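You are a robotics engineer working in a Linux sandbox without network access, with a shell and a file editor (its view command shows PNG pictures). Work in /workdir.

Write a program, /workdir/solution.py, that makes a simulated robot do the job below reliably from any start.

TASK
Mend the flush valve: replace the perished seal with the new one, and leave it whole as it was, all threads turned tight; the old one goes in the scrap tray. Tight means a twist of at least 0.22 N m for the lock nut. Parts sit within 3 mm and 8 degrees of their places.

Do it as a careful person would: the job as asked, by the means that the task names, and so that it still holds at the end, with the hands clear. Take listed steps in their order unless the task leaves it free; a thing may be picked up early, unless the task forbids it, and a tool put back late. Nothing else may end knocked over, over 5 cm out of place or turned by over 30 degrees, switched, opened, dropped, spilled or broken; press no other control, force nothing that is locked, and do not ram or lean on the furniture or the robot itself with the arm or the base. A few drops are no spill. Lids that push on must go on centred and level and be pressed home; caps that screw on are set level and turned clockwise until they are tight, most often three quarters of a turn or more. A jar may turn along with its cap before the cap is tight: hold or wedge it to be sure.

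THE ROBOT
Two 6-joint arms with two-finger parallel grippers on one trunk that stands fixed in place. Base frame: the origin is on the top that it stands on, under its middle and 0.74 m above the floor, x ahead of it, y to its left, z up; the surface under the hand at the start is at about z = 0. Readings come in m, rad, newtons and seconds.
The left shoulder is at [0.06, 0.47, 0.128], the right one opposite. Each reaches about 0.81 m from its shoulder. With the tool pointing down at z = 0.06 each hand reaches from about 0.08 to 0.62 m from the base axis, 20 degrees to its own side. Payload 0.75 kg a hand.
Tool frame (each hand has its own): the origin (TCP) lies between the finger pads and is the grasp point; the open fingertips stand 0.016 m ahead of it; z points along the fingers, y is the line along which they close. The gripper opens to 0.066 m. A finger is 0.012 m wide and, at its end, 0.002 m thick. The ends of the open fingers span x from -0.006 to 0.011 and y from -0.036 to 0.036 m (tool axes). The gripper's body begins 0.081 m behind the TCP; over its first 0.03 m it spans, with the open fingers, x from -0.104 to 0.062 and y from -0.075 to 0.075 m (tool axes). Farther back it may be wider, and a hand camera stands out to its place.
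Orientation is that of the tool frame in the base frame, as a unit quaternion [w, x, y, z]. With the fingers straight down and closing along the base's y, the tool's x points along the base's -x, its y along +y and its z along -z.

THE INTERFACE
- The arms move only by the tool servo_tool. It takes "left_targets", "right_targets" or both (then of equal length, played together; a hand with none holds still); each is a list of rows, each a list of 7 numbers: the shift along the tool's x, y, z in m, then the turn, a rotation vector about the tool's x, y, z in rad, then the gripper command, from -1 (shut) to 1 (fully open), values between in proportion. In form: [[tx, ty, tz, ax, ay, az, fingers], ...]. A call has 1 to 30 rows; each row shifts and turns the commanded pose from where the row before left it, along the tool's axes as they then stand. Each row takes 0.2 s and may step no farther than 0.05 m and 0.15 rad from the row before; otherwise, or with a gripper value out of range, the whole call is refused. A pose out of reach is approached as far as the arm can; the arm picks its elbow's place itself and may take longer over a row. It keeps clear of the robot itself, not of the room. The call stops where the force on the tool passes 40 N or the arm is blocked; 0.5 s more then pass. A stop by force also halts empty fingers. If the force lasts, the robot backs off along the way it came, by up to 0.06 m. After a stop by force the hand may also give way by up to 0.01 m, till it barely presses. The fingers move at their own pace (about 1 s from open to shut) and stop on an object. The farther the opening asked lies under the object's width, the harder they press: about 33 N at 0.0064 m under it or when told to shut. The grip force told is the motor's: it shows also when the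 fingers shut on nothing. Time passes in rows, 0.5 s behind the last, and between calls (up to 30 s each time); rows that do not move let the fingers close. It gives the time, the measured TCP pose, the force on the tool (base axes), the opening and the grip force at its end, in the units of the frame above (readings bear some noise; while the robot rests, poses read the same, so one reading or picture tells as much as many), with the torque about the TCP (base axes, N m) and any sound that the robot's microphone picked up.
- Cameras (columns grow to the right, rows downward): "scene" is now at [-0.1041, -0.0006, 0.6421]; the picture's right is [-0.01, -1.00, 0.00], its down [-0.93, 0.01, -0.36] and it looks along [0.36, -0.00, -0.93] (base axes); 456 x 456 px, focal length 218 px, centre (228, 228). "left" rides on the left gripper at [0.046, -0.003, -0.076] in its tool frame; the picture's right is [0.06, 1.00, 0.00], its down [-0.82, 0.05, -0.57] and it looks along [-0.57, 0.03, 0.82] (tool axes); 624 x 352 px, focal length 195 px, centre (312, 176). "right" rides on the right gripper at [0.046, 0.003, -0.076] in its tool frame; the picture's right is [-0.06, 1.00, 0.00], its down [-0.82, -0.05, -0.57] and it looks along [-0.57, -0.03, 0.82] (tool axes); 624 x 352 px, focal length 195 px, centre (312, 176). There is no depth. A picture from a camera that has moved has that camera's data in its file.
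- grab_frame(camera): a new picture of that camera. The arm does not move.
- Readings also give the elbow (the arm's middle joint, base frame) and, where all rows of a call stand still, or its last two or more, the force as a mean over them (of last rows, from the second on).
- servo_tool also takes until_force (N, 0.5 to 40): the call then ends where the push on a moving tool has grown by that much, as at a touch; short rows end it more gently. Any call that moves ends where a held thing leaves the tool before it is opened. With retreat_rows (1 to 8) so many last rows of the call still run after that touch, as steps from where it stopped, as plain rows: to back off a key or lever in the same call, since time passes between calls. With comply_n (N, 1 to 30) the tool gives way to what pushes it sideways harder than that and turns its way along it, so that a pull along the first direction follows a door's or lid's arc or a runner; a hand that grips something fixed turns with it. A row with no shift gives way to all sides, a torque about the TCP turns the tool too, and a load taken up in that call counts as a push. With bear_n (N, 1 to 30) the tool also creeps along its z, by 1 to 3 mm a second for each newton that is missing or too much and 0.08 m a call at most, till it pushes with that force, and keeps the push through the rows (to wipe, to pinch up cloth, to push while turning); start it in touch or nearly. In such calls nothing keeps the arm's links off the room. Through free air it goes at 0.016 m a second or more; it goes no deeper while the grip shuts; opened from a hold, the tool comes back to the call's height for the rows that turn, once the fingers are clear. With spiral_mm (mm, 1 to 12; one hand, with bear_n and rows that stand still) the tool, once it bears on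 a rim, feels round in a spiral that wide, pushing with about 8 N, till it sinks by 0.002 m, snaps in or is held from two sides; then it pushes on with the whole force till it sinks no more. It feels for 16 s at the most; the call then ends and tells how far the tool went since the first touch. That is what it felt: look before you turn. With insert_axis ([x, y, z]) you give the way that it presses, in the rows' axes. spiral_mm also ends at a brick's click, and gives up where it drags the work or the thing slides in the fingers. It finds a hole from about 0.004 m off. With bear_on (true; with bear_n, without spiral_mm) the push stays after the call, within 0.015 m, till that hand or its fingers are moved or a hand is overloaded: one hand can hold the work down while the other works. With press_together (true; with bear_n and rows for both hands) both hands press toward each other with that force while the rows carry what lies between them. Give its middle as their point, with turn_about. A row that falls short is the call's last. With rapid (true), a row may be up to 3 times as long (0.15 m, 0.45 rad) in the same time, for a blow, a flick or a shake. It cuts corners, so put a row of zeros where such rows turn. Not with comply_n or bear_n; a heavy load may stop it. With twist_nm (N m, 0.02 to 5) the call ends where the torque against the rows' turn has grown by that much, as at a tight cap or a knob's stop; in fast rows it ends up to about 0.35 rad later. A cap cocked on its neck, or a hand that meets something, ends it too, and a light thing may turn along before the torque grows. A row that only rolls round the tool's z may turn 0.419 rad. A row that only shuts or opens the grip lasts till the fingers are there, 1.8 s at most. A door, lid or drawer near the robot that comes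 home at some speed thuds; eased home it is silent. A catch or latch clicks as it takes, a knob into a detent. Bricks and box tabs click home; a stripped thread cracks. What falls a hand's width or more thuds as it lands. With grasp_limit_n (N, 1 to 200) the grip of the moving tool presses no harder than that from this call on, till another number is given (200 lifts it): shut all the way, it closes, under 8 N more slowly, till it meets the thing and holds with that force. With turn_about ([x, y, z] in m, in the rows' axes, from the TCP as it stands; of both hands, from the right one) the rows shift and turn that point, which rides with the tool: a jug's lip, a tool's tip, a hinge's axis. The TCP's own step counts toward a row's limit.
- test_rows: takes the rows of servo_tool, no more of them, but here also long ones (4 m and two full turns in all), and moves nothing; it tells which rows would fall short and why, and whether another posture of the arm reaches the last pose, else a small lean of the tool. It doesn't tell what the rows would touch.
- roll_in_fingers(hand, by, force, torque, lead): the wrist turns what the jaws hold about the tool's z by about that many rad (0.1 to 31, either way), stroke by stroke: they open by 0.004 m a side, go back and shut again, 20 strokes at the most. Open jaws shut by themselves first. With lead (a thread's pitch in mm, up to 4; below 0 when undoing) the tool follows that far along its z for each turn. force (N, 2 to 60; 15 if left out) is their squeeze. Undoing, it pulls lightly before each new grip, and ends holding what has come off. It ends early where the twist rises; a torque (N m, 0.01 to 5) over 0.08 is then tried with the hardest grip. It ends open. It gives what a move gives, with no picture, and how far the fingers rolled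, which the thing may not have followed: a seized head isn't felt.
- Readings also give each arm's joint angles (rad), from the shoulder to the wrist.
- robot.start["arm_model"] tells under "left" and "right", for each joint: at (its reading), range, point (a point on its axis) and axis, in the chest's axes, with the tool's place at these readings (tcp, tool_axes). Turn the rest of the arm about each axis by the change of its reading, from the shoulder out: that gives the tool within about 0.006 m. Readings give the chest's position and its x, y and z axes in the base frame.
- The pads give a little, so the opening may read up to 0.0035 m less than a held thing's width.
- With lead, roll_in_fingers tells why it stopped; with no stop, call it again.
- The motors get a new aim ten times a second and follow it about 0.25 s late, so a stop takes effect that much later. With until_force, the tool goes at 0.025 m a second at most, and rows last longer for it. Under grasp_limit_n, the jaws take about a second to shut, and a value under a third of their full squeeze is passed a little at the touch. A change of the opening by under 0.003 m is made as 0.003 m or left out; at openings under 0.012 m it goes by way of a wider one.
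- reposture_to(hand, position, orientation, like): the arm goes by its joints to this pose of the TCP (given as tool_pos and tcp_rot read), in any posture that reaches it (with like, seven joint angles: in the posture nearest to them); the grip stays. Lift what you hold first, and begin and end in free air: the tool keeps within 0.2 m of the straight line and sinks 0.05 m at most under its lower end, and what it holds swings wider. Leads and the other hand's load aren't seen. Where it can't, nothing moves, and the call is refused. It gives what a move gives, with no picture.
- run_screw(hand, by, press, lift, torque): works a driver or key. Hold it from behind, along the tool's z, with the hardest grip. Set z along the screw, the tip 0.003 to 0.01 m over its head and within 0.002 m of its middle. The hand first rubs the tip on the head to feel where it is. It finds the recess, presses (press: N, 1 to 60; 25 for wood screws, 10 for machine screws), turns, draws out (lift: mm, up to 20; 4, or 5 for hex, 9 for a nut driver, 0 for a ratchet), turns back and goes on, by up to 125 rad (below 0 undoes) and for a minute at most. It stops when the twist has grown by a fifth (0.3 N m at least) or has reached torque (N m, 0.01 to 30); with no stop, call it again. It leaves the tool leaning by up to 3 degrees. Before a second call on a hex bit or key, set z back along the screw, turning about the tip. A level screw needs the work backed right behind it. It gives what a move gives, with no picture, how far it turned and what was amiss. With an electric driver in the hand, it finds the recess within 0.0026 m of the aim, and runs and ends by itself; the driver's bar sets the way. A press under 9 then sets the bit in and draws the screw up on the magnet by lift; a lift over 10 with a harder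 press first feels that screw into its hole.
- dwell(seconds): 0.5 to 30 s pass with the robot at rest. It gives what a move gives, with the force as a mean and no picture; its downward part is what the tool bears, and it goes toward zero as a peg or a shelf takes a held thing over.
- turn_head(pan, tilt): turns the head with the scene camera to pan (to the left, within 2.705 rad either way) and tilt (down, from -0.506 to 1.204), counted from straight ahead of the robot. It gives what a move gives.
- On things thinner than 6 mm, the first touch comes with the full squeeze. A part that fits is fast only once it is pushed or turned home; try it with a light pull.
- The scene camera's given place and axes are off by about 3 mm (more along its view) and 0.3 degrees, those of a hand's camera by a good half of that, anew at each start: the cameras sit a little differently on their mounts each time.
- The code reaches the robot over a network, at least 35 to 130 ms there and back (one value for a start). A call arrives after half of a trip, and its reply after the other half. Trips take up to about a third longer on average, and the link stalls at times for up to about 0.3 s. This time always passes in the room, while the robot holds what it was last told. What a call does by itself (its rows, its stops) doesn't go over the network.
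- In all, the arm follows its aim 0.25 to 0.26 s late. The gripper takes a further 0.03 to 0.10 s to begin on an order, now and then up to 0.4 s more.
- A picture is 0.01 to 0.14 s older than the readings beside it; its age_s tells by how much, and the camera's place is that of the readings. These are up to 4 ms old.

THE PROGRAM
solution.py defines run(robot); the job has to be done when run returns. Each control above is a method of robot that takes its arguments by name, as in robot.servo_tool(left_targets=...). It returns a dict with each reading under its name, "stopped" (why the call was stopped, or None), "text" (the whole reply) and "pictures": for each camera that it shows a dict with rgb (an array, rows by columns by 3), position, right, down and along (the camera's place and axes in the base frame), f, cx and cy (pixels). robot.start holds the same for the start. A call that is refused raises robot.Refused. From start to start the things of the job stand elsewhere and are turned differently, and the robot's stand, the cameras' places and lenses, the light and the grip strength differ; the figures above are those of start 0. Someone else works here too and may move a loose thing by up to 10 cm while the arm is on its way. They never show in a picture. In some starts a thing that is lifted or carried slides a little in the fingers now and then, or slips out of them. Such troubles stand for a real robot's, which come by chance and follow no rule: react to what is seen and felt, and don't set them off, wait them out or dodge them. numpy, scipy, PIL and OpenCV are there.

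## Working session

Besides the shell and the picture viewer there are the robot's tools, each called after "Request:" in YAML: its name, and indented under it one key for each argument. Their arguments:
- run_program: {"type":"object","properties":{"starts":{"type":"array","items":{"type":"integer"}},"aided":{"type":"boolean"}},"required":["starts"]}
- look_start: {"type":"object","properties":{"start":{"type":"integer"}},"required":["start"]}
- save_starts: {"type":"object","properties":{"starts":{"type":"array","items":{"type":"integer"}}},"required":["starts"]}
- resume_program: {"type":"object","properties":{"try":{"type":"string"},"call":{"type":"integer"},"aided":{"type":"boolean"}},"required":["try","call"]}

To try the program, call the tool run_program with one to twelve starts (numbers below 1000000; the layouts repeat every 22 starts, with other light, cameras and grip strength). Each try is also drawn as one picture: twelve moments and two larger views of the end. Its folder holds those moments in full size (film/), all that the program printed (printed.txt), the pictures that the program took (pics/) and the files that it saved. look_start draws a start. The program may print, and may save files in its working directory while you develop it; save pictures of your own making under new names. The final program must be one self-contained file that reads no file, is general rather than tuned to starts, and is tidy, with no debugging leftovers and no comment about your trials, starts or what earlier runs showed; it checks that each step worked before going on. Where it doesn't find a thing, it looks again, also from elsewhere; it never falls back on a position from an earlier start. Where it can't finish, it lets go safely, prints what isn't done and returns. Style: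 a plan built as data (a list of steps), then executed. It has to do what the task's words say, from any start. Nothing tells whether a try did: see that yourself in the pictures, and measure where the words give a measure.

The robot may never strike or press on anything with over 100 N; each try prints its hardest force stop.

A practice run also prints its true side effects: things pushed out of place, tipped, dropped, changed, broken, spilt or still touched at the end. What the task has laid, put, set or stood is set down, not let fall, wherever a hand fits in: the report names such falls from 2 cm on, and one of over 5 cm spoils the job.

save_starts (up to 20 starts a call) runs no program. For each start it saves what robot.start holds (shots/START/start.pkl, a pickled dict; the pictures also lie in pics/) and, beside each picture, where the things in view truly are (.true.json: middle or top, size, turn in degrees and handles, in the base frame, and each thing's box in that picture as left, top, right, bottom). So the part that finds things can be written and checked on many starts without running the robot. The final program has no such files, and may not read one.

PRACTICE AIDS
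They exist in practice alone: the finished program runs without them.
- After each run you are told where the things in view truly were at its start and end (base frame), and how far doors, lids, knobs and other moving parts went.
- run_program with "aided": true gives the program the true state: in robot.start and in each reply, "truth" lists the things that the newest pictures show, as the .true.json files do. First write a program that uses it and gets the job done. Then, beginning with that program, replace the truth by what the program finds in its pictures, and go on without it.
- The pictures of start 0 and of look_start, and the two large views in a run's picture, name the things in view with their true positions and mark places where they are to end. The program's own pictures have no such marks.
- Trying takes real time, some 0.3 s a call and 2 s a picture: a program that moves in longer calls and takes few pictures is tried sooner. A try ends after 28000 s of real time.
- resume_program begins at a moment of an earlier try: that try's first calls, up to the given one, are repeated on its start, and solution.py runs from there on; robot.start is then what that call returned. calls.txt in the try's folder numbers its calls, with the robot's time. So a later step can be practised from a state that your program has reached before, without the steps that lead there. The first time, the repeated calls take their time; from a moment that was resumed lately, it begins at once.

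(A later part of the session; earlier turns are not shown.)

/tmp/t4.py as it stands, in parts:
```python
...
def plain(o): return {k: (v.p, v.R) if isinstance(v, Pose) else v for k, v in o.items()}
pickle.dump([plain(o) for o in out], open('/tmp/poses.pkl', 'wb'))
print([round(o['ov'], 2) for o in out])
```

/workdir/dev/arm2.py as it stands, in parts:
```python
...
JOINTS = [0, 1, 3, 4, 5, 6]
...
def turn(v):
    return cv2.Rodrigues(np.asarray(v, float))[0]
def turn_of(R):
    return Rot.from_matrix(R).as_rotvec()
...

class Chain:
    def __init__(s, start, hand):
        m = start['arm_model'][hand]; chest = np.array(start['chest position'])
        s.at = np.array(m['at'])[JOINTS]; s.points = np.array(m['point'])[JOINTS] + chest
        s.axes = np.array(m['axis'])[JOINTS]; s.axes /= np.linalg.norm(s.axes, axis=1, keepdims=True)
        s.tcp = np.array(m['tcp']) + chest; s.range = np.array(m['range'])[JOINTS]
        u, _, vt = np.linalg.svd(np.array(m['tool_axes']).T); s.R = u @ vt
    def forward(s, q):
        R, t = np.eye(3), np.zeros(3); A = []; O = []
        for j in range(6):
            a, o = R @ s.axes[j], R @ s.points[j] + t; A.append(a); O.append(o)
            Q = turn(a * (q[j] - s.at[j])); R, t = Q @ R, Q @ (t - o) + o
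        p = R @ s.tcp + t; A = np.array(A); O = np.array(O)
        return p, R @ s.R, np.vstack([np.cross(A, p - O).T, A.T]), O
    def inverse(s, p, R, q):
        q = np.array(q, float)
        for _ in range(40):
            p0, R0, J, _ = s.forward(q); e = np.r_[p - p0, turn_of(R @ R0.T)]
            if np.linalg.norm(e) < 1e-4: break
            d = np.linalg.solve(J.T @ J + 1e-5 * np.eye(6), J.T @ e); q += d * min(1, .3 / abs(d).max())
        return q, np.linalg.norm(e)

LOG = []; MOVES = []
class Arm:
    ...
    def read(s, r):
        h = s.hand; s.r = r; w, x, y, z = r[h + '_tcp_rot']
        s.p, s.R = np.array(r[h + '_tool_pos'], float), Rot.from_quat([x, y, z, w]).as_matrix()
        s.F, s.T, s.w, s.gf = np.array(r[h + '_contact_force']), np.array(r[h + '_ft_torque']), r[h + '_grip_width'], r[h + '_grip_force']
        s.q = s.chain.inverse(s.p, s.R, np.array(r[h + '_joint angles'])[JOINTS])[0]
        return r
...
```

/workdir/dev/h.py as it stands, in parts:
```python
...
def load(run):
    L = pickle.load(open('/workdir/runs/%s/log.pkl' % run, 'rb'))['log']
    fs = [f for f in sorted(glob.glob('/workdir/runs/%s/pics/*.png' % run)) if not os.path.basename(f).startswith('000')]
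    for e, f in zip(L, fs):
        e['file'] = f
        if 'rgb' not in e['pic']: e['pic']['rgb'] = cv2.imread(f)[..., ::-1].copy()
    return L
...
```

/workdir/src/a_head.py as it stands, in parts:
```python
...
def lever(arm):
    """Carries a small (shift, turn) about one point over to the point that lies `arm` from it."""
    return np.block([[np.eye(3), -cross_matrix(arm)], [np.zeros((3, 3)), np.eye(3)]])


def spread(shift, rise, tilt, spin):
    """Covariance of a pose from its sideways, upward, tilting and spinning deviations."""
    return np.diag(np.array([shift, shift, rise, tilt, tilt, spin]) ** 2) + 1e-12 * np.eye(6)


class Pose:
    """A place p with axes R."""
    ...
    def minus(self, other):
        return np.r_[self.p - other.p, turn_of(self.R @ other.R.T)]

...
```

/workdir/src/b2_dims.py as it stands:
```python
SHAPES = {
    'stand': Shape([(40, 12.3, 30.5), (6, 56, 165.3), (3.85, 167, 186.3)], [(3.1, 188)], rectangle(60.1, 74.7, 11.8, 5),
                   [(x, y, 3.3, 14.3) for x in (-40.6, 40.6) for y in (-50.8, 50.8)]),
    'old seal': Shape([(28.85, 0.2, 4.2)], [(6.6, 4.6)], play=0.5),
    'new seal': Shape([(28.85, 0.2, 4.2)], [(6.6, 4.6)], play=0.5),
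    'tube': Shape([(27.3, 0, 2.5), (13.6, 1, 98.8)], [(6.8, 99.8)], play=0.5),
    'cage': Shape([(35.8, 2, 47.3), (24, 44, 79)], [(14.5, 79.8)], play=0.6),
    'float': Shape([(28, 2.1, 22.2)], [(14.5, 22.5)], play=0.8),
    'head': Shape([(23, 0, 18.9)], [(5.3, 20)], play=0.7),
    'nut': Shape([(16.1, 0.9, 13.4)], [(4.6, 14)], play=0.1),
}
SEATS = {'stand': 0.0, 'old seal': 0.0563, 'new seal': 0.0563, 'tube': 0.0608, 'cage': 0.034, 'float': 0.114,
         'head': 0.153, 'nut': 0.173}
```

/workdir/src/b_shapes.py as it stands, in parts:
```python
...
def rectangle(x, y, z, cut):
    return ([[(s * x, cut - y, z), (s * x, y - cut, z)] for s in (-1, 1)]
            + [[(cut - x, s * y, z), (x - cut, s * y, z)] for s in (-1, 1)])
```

```bash
cd /workdir; python3 - <<'E'
s=open('src/b2_dims.py').read()
s=s.replace("[(40, 12.3, 30.5), (6, 56, 165.3), (3.85, 167, 186.3)], [(3.1, 188)], rectangle(60.1, 74.7, 11.8, 5)","[(40, 13.8, 31.5), (6, 56, 166.2), (3.8, 168, 187)], [(3.15, 188)], rectangle(60.1, 74.4, 13.2, 5)")
s=s.replace("(x, y, 3.3, 14.3) for x in (-40.6, 40.6) for y in (-50.8, 50.8)","(x, y, 3.3, 15.6) for x in (-40.4, 40.4) for y in (-50.6, 50.6)")
s=s.replace("[(28.85, 0.2, 4.2)], [(6.6, 4.6)]","[(28.8, 0.5, 4)], [(6.4, 4.6)]").replace("(27.3, 0, 2.5), (13.6, 1, 98.8)","(27.4, 0, 2.5), (13.7, 1, 98.8)").replace("(35.8, 2, 47.3)","(35.9, 1.5, 47.3)").replace("[(28, 2.1, 22.2)], [(14.5, 22.5)]","[(28, 1.9, 22.1)], [(14.55, 22.2)]").replace("(5.3, 20)","(5.4, 20)")
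open('src/b2_dims.py','w').write(s)
s=open('/tmp/t4.py').read().replace("print([round(o['ov'], 2) for o in out])","print(np.mean([o['ov'] for o in out]))"); open('/tmp/t4.py','w').write(s)
E
python3 /tmp/t4.py
cat > /tmp/t5.py <<'E'
exec(open('/workdir/dev/h.py').read())
from scipy.optimize import least_squares
src = open('/workdir/dev/arm2.py').read(); Rot = Rotation; JOINTS = [0, 1, 3, 4, 5, 6]
exec(src[src.index('class Chain'):src.index('LOG = []')])
O = pickle.load(open('/tmp/poses.pkl', 'rb'))
def start(s): return pickle.load(open('/workdir/shots/%d/start.pkl' % s, 'rb'))
def loads(ch, q):
    p, R, J, Og = ch.forward(q); A = J[3:].T
    pts = [(Og[1] + Og[2]) / 2, (Og[2] + Og[4]) / 2, Og[4] + .5 * (p - Og[4]) - .01 * R[:, 0]]; m = [1.0, 1.0, .9]; first = [1, 2, 5]
    return np.array([sum(A[j] @ np.cross(x - Og[j], [0, 0, -9.8 * mm]) for x, mm, fj in zip(pts, m, first) if j <= fj) for j in range(6)])
for run in sorted({o['run'] for o in O}):
    S = [o for o in O if o['run'] == run and o['ov'] > .85 and (run[:3] == '005' or not ('nut' in o['tag'] and o['held'] is None or o['tag'] == 'fix'))]
    ch = Chain(start(S[0]['s']), 'right'); ld = [loads(ch, o['q']) for o in S]
    def res(x, mode, raw=False):
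        V = Pose([x[6], x[7], 0], turn([0, 0, x[8]])); r = []
        for o, l in zip(S, ld):
            p, R = ch.forward(o['q'] + x[:6] + x[9:15] * l)[:2]; cam = Pose(p, R) @ Pose(*o['mount']) @ Pose(x[15:18], turn(x[18:21]))
            pred = Pose(*o['cam']) @ cam.inverse() @ V; d = Pose(*o['fitpose']).minus(pred)
            A = lever(Pose(*o['tool']).p - pred.p); d = A @ d; C = A @ o['cov'] @ A.T
            if raw: r.append(np.r_[d * 1e3, np.sqrt(np.diag(C)) * 1e3]); continue
            r.append(np.linalg.solve(np.linalg.cholesky(C + spread(.0005, .0005, .004, .004)), d))
        if raw: return np.array(r)
        return np.r_[np.concatenate(r), x[:6] / .04, (x[6:8] - S[len(S) // 2]['Vt'][0][:2]) / .0005, (x[8] - turn_of(S[len(S) // 2]['Vt'][1])[2]) / .008, x[9:15] / (np.array([1, 1, 1, 5, 5, 5]) * .01 if mode else 1e-6), x[15:18] / .0003, x[18:21] / .002]
    for mode in (0, 1):
        x0 = np.zeros(21); x0[6:8] = S[0]['Vt'][0][:2]
        x = least_squares(res, x0, args=(mode,), loss='soft_l1', x_scale=.001).x; r = res(x, mode, True)
        print(run, mode, 'dq', x[:6] * 1e3, 'flex', x[9:15] * 1e3, 'rms', np.sqrt((r[:, :6] ** 2).mean(0)), 'mount', x[15:] * 1e3)
    if run in sys.argv:
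        for o, rr in zip(S, r): print('   %-28s' % o['tag'], rr[:6], rr[6:], o['q'])
E
python3 /tmp/t5.py 009_0 005_10
```

```text
0.9317185182209248
005_0 0 dq [  3.39  -0.47   3.73   7.65 -10.14  -7.36] flex [ 0. -0. -0.  0.  0.  0.] rms [0.22 0.5  0.66 4.87 1.64 3.67] mount [ 0.05 -0.01 -0.34  0.94 -0.18 -0.27]
005_0 1 dq [ 3.42  3.36 18.09  7.24 -9.32 -7.33] flex [ 0.   -0.7  -3.85 19.41  7.32  0.11] rms [0.2  0.39 0.64 3.8  1.52 3.68] mount [ 0.06 -0.03 -0.14  0.28 -0.03 -0.19]
005_10 0 dq [ -4.03  -0.37  -1.44  17.55   6.71 -77.08] flex [ 0. -0. -0.  0.  0.  0.] rms [ 0.32  0.6   0.55  5.7   2.75 13.41] mount [ 0.14 -0.07 -0.15  0.19  0.13 -0.33]
005_10 1 dq [ -4.05   2.87  20.23  17.43   6.55 -76.7 ] flex [-0.   -0.64 -5.27  5.54  7.57  0.04] rms [ 0.34  0.51  0.47  4.88  2.6  13.48] mount [ 0.15 -0.11 -0.17 -0.26  0.14 -0.35]
   (0, 0, 0.29, 0, 0)           [-0.16 -0.23 -0.81  0.22  0.44  1.02] [0.16 0.24 0.5  0.96 0.77 1.45] [ 1.35 -0.09  1.48 -0.01  1.77  0.01]
   (0, 0, 0.25, 0, 0)           [ 0.02  0.11 -0.56 -0.5   0.54 -1.98] [0.11 0.18 0.38 0.85 0.67 1.33] [ 1.35 -0.09  1.61 -0.01  1.63  0.01]
   (0, 0, 0.22, 0, 0)           [0.06 0.11 0.19 1.3  1.75 2.64] [0.08 0.15 0.3  0.83 0.64 1.36] [ 1.35 -0.09  1.71 -0.01  1.53  0.01]
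   (0, 0, 0.25, 0, 0)           [ 0.44  0.38 -0.44 -0.42 -2.18 -1.06] [0.11 0.18 0.37 0.86 0.67 1.32] [ 1.35 -0.09  1.62 -0.01  1.63  0.01]
   (0, 0, 0.29, 0, 0)           [-0.12 -0.49 -0.82 -0.71  1.64  0.5 ] [0.15 0.23 0.49 0.94 0.75 1.44] [ 1.35 -0.08  1.47 -0.01  1.76  0.01]
   (0.02, 0, 0.25, 0, 0)        [ 0.26 -0.56 -0.18 -0.92 -1.9  -2.63] [0.1  0.13 0.38 0.71 0.62 1.32] [ 1.35 -0.04  1.53 -0.01  1.64  0.01]
   (-0.03, 0, 0.25, 0, 0)       [ 0.48  0.14 -0.24  0.71 -0.24  1.4 ] [0.14 0.28 0.37 1.14 0.76 1.49] [ 1.35 -0.19  1.71 -0.01  1.62  0.01]
   (0, 0.02, 0.25, 0, 0)        [ 0.69 -0.26 -0.32 -0.02  0.63  0.27] [0.16 0.18 0.37 0.84 0.77 1.35] [ 1.41 -0.1   1.62 -0.01  1.63  0.07]
   (0, -0.02, 0.25, 0, 0)       [ 0.12  0.32 -0.18 -1.66 -0.18 -0.95] [0.09 0.21 0.38 0.96 0.66 1.39] [ 1.29 -0.1   1.62 -0.01  1.63 -0.05]
   (0, 0, 0.23, -30, 0)         [-0.24  0.11  0.42  0.8   1.89  1.94] [0.13 0.13 0.32 0.74 0.72 1.34] [ 1.34 -0.1   1.68 -0.01  1.56  0.52]
   (0, 0, 0.23, -60, 0)         [-0.04 -0.97  0.79 -1.59  1.96 -2.27] [0.17 0.08 0.32 0.6  0.82 1.26] [ 1.34 -0.1   1.68 -0.01  1.57  1.04]
   (0, 0, 0.23, 30, 0)          [-0.26  0.15  0.12 -0.96 -0.4  -3.6 ] [0.08 0.17 0.32 0.85 0.61 1.31] [ 1.35 -0.1   1.68 -0.01  1.56 -0.51]
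   (0, 0, 0.23, 0, 0)           [ 0.14  0.16  0.3  -0.41  0.96  2.31] [0.09 0.17 0.32 0.85 0.63 1.28] [ 1.35 -0.1   1.68 -0.01  1.56 -0.  ]
   (0, 0, 0.23, 0, -15)         [-0.02 -0.29 -0.27  1.24 -1.49 -0.6 ] [0.09 0.12 0.37 0.78 0.68 1.4 ] [ 1.35  0.07  1.51 -0.01  1.83  0.  ]
   (0, 0, 0.23, 0, -30)         [-0.13  0.16  0.26  1.82 -2.52  0.03] [0.07 0.07 0.38 0.61 0.62 1.28] [ 1.35  0.24  1.35 -0.01  2.08  0.  ]
   (0, 0, 0.23, 0, 20)          [-0.36  0.09  0.75 -2.17  2.87 -4.86] [0.11 0.25 0.34 1.41 1.32 4.89] [ 1.35 -0.31  1.93 -0.01  1.19  0.01]
   (-0.02, 0, 0.23, 0, 40)      [ 0.83 -1.36  0.28  8.64  0.77 52.83] [ 0.27  0.51  0.26  4.09  3.38 16.17] [ 1.34 -0.59  2.25 -0.02  0.8   0.01]
   (-0.04, 0, 0.22, 0, 55)      [  0.48  -0.89  -0.31  19.34 -10.14  33.46] [ 1.5   0.69  0.25  6.02  4.29 41.65] [ 1.35 -0.79  2.52 -0.02  0.46  0.01]
   (-0.08, 0, 0.22, 0, 20)      [ 0.09  0.09 -0.2  -0.43  0.09 -0.59] [0.21 0.44 0.12 1.89 0.94 1.33] [ 1.35 -0.6   2.19 -0.02  1.21  0.02]
   (-0.08, 0, 0.15, 0, 0)       [-0.12  0.52  0.04 -0.07  1.28  1.83] [0.14 0.27 0.09 1.81 0.84 1.4 ] [ 1.35 -0.34  2.19 -0.01  1.29  0.01]
   (-0.08, 0, 0.1, 0, 0)        [-0.45  0.83  0.75 -7.36  0.9   0.88] [0.23 0.2  0.24 2.34 2.17 1.39] [ 1.35 -0.27  2.29 -0.01  1.11  0.01]
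   (-0.08, 0, 0.25, 0, 0)       [ 0.35  0.3  -0.62 -0.31 -1.36  2.52] [0.24 0.47 0.29 1.66 0.96 1.65] [ 1.36 -0.37  1.89 -0.02  1.63  0.02]
005_12 0 dq [-7.16  0.48  4.76 -0.42 18.18 13.05] flex [-0.  0. -0.  0.  0.  0.] rms [0.35 0.64 0.73 1.58 1.21 2.26] mount [ 0.03  0.09 -0.46  0.06 -0.11 -0.12]
005_12 1 dq [-7.19  1.8  24.92 -0.43 17.98 13.12] flex [ 0.   -0.29 -4.8   3.72  7.64  0.29] rms [0.36 0.59 0.69 1.96 1.26 2.26] mount [ 0.04  0.02 -0.38 -0.26 -0.12 -0.13]
009_0 0 dq [  2.71  -2.54   7.88   7.89 -14.86  -9.3 ] flex [-0. -0. -0.  0.  0.  0.] rms [1.43 1.28 0.92 5.44 5.8  3.19] mount [ 0.01  0.57 -0.9   1.63  0.19  0.07]
009_0 1 dq [  2.59  -2.81  13.47   8.5  -13.76  -9.09] flex [-0.   -0.06 -1.52  0.58  8.62  0.79] rms [1.43 1.3  0.88 5.58 5.87 3.23] mount [-0.02  0.46 -0.55  0.98 -0.29 -0.17]
   lifted nut                   [ 0.25 -0.48 -0.67 -0.09  2.3  -1.82] [0.6  0.63 0.37 3.02 2.88 1.21] [ 1.63 -0.14  1.75  0.01  1.52 -2.93]
   held nut 0.00                [-0.23 -0.27  0.36  4.68 -0.61  1.63] [0.6  0.66 0.5  3.19 2.87 1.35] [ 1.64 -0.12  1.73 -0.01  1.54 -0.  ]
   held nut 0.03                [ 0.08 -0.48  0.95  0.24 -2.87 -3.56] [0.09 0.1  0.47 0.77 0.93 1.75] [ 1.64 -0.03  1.62  0.01  1.56  0.  ]
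   held nut 0.06                [ 0.42  0.17 -0.11 -4.31  1.72 -3.72] [0.68 0.7  0.5  3.43 3.26 1.94] [ 1.64  0.07  1.5  -0.01  1.57 -0.01]
   above head                   [ 0.73 -0.64  0.2   5.36  2.64  0.38] [0.09 0.22 0.44 1.12 0.7  1.34] [ 1.63 -0.12  1.68 -0.    1.59 -0.01]
   side head                    [ 0.26  0.09  0.25 -1.04  1.93  3.45] [0.14 0.51 0.21 2.37 0.73 1.41] [ 1.64 -0.48  2.11  0.01  1.22 -0.02]
   at head                      [-0.15  0.33  0.66  1.93  0.75  0.03] [0.05 0.18 0.23 1.2  0.57 1.2 ] [ 1.64 -0.11  1.88 -0.01  1.39 -0.01]
   lifted head                  [-0.85 -0.29 -0.32  3.49 -4.1   2.53] [0.85 0.97 0.64 4.36 3.8  1.5 ] [ 1.64 -0.13  1.68  0.01  1.6  -0.03]
   held head 0.00               [-0.31  0.37  0.25  0.19 -0.22  3.74] [0.7  0.92 0.61 4.18 3.2  1.47] [ 1.64 -0.13  1.69 -0.    1.59 -0.02]
   held head 0.03               [ 0.04 -0.42  0.09 -0.31  0.01  0.64] [0.08 0.1  0.42 0.74 0.61 1.51] [ 1.65 -0.03  1.58  0.    1.61 -0.01]
   held head 0.06               [-0.03 -0.49  0.76 -3.19 -0.82 -2.6 ] [0.19 0.18 0.57 1.16 0.94 1.95] [ 1.64  0.07  1.45 -0.01  1.63 -0.02]
   above float                  [ 0.56  0.42 -0.35  1.75  3.58  2.44] [0.08 0.22 0.42 1.08 0.67 1.29] [ 1.66 -0.12  1.69 -0.01  1.6  -0.  ]
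   side float                   [ 0.14 -0.04  0.32 -1.04  0.25 -1.15] [0.13 0.53 0.22 2.45 0.69 1.41] [ 1.63 -0.48  2.12  0.    1.21 -0.02]
   at float                     [-0.13  0.39  0.55 -0.84  1.09 -0.55] [0.03 0.15 0.1  1.28 0.5  1.24] [ 1.64 -0.07  1.98 -0.01  1.24 -0.  ]
   lifted float                 [-1.36 -0.3  -0.55  5.02 -5.32  0.94] [1.01 0.96 0.7  4.29 4.5  1.59] [ 1.65 -0.12  1.67  0.    1.61  0.  ]
   held float 0.00              [ -2.23  -0.71   0.41   5.52 -10.16   2.6 ] [0.89 0.91 0.68 4.03 3.94 1.79] [ 1.65 -0.12  1.67 -0.01  1.6  -0.01]
   held float 0.03              [-0.05 -0.31 -0.15  1.28  2.2  12.1 ] [0.09 0.17 0.71 1.39 0.9  2.64] [ 1.65 -0.03  1.57  0.    1.61 -0.01]
   held float 0.06              [ 0.03 -0.48  0.3  -2.43  2.08 -5.1 ] [0.22 0.19 0.61 1.2  1.01 2.07] [ 1.65  0.08  1.43 -0.01  1.64 -0.01]
   above cage                   [ 0.26 -0.53 -1.01  4.16 -0.51 -1.44] [0.08 0.16 0.32 0.76 0.57 1.05] [ 1.65 -0.11  1.69 -0.01  1.59 -0.01]
   at cage                      [-0.5   0.27  0.34  1.98 -3.73  0.76] [0.05 0.16 0.12 1.56 0.55 1.05] [ 1.64 -0.06  2.02 -0.    1.2  -0.01]
   lifted cage                  [ 0.56 -0.42 -0.31  1.74  2.71  3.43] [ 3.38  3.4   1.1  12.31 11.93  2.18] [ 1.64 -0.12  1.5  -0.01  1.76 -0.01]
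   held cage 0.00               [-1.42 -1.1  -2.07  4.95 -5.92 -0.23] [ 3.39  3.41  1.12 12.29 11.93  2.24] [ 1.66 -0.11  1.49 -0.01  1.78  0.  ]
   held cage 0.03               [-0.92  0.16 -1.26 -3.28 -3.64  4.18] [1.56 1.1  0.93 4.08 5.81 2.39] [ 1.65 -0.01  1.37 -0.01  1.79 -0.01]
   held cage 0.06               [ 0.54 -0.44 -3.3  -4.77  1.56 -2.05] [0.44 0.26 1.22 1.54 0.75 7.17] [ 1.65  0.11  1.22 -0.    1.82 -0.  ]
   above tube                   [-0.08  0.73 -1.26 -0.98  0.31 -0.99] [0.08 0.18 0.33 0.79 0.49 1.08] [ 1.65 -0.12  1.68 -0.03  1.6  -0.  ]
   side tube                    [-0.06  1.39 -0.24 -8.92 -2.01 -2.99] [0.1  0.32 0.16 1.36 0.53 1.05] [ 1.64 -0.49  2.12  0.01  1.2  -0.03]
   at tube                      [-0.23  1.11  0.37 -3.5   1.43 -0.83] [0.03 0.14 0.14 0.95 0.33 0.9 ] [ 1.65 -0.1   1.94 -0.01  1.3  -0.02]
   lifted tube                  [ -5.06  -4.95   0.51  19.06 -18.67   2.14] [1.92 2.36 1.02 8.41 6.87 1.79] [ 1.65 -0.13  1.49  0.    1.77 -0.01]
   held tube 0.00               [ -5.88  -5.27  -0.79  18.51 -20.84   3.5 ] [1.88 2.31 1.01 8.24 6.73 1.77] [ 1.65 -0.13  1.49 -0.01  1.76 -0.01]
   held tube 0.03               [ 0.35 -0.08 -0.87 -0.28  1.31  2.31] [0.17 0.33 0.87 1.39 0.85 2.09] [ 1.66 -0.03  1.37 -0.    1.79 -0.01]
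   held tube 0.06               [ 0.32 -0.27 -0.56 -3.09  0.3  -6.69] [0.19 0.21 0.83 1.02 0.69 2.19] [ 1.65  0.08  1.24 -0.02  1.81 -0.01]
   above seal                   [ 0.15  0.22 -1.04 -1.48  0.02 -0.71] [0.08 0.18 0.32 0.82 0.53 1.08] [ 1.67 -0.14  1.73 -0.04  1.55 -0.  ]
   side seal                    [-0.07  1.29  0.92 -9.11  0.46  0.1 ] [0.11 0.14 0.2  1.88 0.68 1.07] [ 1.64 -0.56  2.52  0.01  0.81 -0.01]
   tilted top                   [ 0.01  0.2  -1.07 -3.46 -3.63 -0.66] [0.14 0.08 0.4  0.55 0.7  1.27] [ 1.2  -0.06  1.84  0.69  1.65  1.14]
   tilted mid                   [ -1.43   0.35  -0.01  -0.62 -14.03  -0.41] [0.13 0.05 0.22 0.45 0.88 0.96] [1.21 0.02 1.99 0.67 1.48 1.  ]
   tilted low                   [-0.05  0.14  0.14 -0.22  0.76 -2.44] [0.11 0.03 0.13 0.42 1.37 0.7 ] [1.21 0.14 2.07 0.69 1.33 0.88]
   at seal                      [-0.04 -0.24  0.06 -1.13 -0.99 -2.22] [0.1  0.03 0.1  0.48 1.51 0.62] [1.21 0.2  2.09 0.72 1.29 0.83]
009_10 0 dq [ -4.49   2.3    0.82  18.6    2.16 -77.89] flex [ 0. -0.  0.  0.  0.  0.] rms [2.39 1.74 1.06 6.65 8.74 3.15] mount [ 0.15  0.39 -1.26 -0.2  -0.38 -0.75]
009_10 1 dq [ -3.88   2.62   5.83  18.67   3.12 -76.46] flex [ 0.   -0.23 -1.43  1.4  11.95  0.81] rms [2.38 1.77 1.03 6.66 8.75 3.16] mount [ 0.05  0.37 -0.67 -0.57 -0.6  -0.68]
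009_12 0 dq [-7.54  2.5   4.06 -0.19 16.53 15.35] flex [ 0.  0. -0.  0.  0.  0.] rms [2.35 1.41 0.78 5.49 8.53 3.55] mount [ 0.06  0.35 -1.09 -0.06  0.45  0.21]
009_12 1 dq [-7.82  0.53 12.83  0.85 17.17 15.67] flex [-0.    0.05 -2.12  4.18 10.15  0.46] rms [2.35 1.46 0.77 5.53 8.46 3.49] mount [ 0.04  0.19 -0.47 -0.13 -0.3  -0.26]
009_3 0 dq [ 19.5    8.05   0.06 -59.82  -6.78 -43.94] flex [-0. -0.  0. -0.  0.  0.] rms [2.08 0.89 1.15 3.36 8.1  2.53] mount [ 0.14  0.33 -1.17  0.05  0.05 -0.36]
009_3 1 dq [ 19.64   7.64   4.92 -59.92  -6.22 -42.95] flex [-0.   -0.05 -1.18 -4.43  5.73  1.8 ] rms [2.07 0.88 1.13 3.5  8.14 2.53] mount [ 0.07  0.33 -0.92 -0.41 -0.24 -0.43]
```

```bash
cd /workdir; ls; ls src dev runs; wc -l src/*.py; cat src/a_head.py src/b_shapes.py src/b2_dims.py
```

```text
alltruth.txt
dev
pics
runs
shots
solution.py
src
start0
dev:
arm2.py
e1.py
e2.py
e3.py
e4.py
e5.py
e6.py
ef.py
fingers.npy
fingers.py
h.py
kin.py
lib0.py
lib1.py
mont.py

runs:
003_start0
004_start1
005_start0
005_start10
005_start12
006_start0
007_start0
008_start0
009_start0
009_start10
009_start12
009_start3
010_start0
010_start12
010_start3
011_start0
011_start12

src:
a_head.py
b2_dims.py
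b_shapes.py
c_fit.py
   90 src/a_head.py
   13 src/b2_dims.py
   45 src/b_shapes.py
  168 src/c_fit.py
  316 total
"""Mends a flush valve: strips it down, swaps the seal, builds it up again and tightens the nut.

Everything is located by fitting the outlines of the known parts to the camera pictures. The
same fits teach a Kalman filter how far each arm truly is from its joint readings.
"""
import cv2
import numpy as np
from scipy.linalg import block_diag
from scipy.ndimage import gaussian_filter1d
from scipy.spatial.transform import Rotation

cv2.setNumThreads(1)
MM = 1e-3
DEG = np.pi / 180
UP = np.array([0.0, 0.0, 1.0])


# ---------------------------------------------------------------- geometry

def turn(vector):
    return cv2.Rodrigues(np.asarray(vector, float))[0]


def turn_of(matrix):
    return Rotation.from_matrix(matrix).as_rotvec()


def norm(vector):
    return float(np.linalg.norm(vector))


def flat(point):
    return np.array([point[0], point[1], 0.0])


def bearing(vector):
    return float(np.arctan2(vector[1], vector[0]))


def wrap(angle):
    return (angle + np.pi) % (2 * np.pi) - np.pi


def cross_matrix(v):
    return np.array([[0, -v[2], v[1]], [v[2], 0, -v[0]], [-v[1], v[0], 0]])


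def lever(arm):
    """Carries a small (shift, turn) about one point over to the point that lies `arm` from it."""
    return np.block([[np.eye(3), -cross_matrix(arm)], [np.zeros((3, 3)), np.eye(3)]])


def spread(shift, rise, tilt, spin):
    """Covariance of a pose from its sideways, upward, tilting and spinning deviations."""
    return np.diag(np.array([shift, shift, rise, tilt, tilt, spin]) ** 2) + 1e-12 * np.eye(6)


class Pose:
    """A place p with axes R."""

    def __init__(self, p=(0, 0, 0), R=None):
        self.p = np.array(p, float)
        self.R = np.eye(3) if R is None else np.array(R, float)

    def __matmul__(self, other):
        return Pose(self.p + self.R @ other.p, self.R @ other.R)

    def __add__(self, shift):
        return Pose(self.p + shift, self.R)

    def inverse(self):
        return Pose(-self.R.T @ self.p, self.R.T)

    def carry(self, points):
        return points @ self.R.T + self.p

    def nudged(self, delta):
        return Pose(self.p + delta[:3], turn(delta[3:]) @ self.R)

    def minus(self, other):
        return np.r_[self.p - other.p, turn_of(self.R @ other.R.T)]

    def lean(self):
        return float(np.arccos(np.clip(self.R[2, 2], -1, 1)))


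def hand_axes(heading, tilt=0.0):
    """Fingers down, the camera side facing away from `heading`; a tilt leans that side upward."""
    return turn([0, 0, heading]) @ turn([0, tilt, 0]) @ np.diag([-1.0, 1.0, -1.0])


# ---------------------------------------------------------------- the things of the job

class Shape:
    """A turned part, in mm above its foot: drums (r, low, high) and plain rims (r, height)."""

    def __init__(self, drums, rims=(), lines=(), studs=(), play=0.0):
        self.drums = np.array(drums, float).reshape(-1, 3) * MM
        self.rims = np.array(rims, float).reshape(-1, 2) * MM
        self.lines = np.array(lines, float).reshape(-1, 2, 3) * MM
        self.studs = np.array(studs, float).reshape(-1, 4) * MM
        self.play = play * MM

    def edges(self, eye):
        """The outline from `eye`, as a list of (points, tangents)."""
        found = [stroke(a, b) for a, b in self.lines] + [arc(r, z) for r, z in self.rims]
        found += [(arc(r, z)[0] + (x, y, 0), arc(r, z)[1]) for x, y, r, z in self.studs]
        toward, distance = bearing(eye), norm(eye[:2])
        for r, low, high in self.drums:
            half = np.arccos(min(r / max(distance, 1e-6), 1.0))
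            found.append(arc(r, high, toward + half, toward + 2 * np.pi - half))
            found.append(arc(r, low, toward - half, toward + half))
            for side in (toward - half, toward + half):
                edge = r * np.array([np.cos(side), np.sin(side), 0])
                found.append(stroke(edge + low * UP, edge + high * UP, 0 if half == 0 else None))
        return found


def arc(r, z, first=0.0, last=2 * np.pi):
    count = int((last - first) * (4 + 250 * r))
    a = first + (last - first) * (np.arange(count) + 0.5) / max(count, 1)
    return np.c_[r * np.cos(a), r * np.sin(a), z + 0 * a], np.c_[-np.sin(a), np.cos(a), 0 * a]


def stroke(a, b, count=None):
    count = int(norm(b - a) / 0.004) if count is None else count
    along = np.linspace(0, 1, count + 2)[1:-1, None]
    return a + along * (b - a), np.tile((b - a) / norm(b - a), (count, 1))


def rectangle(x, y, z, cut):
    return ([[(s * x, cut - y, z), (s * x, y - cut, z)] for s in (-1, 1)]
            + [[(cut - x, s * y, z), (x - cut, s * y, z)] for s in (-1, 1)])


SHAPES = {
    'stand': Shape([(40, 13.8, 31.5), (6, 56, 166.2), (3.8, 168, 187)], [(3.15, 188)], rectangle(60.1, 74.4, 13.2, 5),
                   [(x, y, 3.3, 15.6) for x in (-40.4, 40.4) for y in (-50.6, 50.6)]),
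    'old seal': Shape([(28.8, 0.5, 4)], [(6.4, 4.6)], play=0.5),
    'new seal': Shape([(28.8, 0.5, 4)], [(6.4, 4.6)], play=0.5),
    'tube': Shape([(27.4, 0, 2.5), (13.7, 1, 98.8)], [(6.8, 99.8)], play=0.5),
    'cage': Shape([(35.9, 1.5, 47.3), (24, 44, 79)], [(14.5, 79.8)], play=0.6),
    'float': Shape([(28, 1.9, 22.1)], [(14.55, 22.2)], play=0.8),
    'head': Shape([(23, 0, 18.9)], [(5.4, 20)], play=0.7),
    'nut': Shape([(16.1, 0.9, 13.4)], [(4.6, 14)], play=0.1),
}
SEATS = {'stand': 0.0, 'old seal': 0.0563, 'new seal': 0.0563, 'tube': 0.0608, 'cage': 0.034, 'float': 0.114,
         'head': 0.153, 'nut': 0.173}
```

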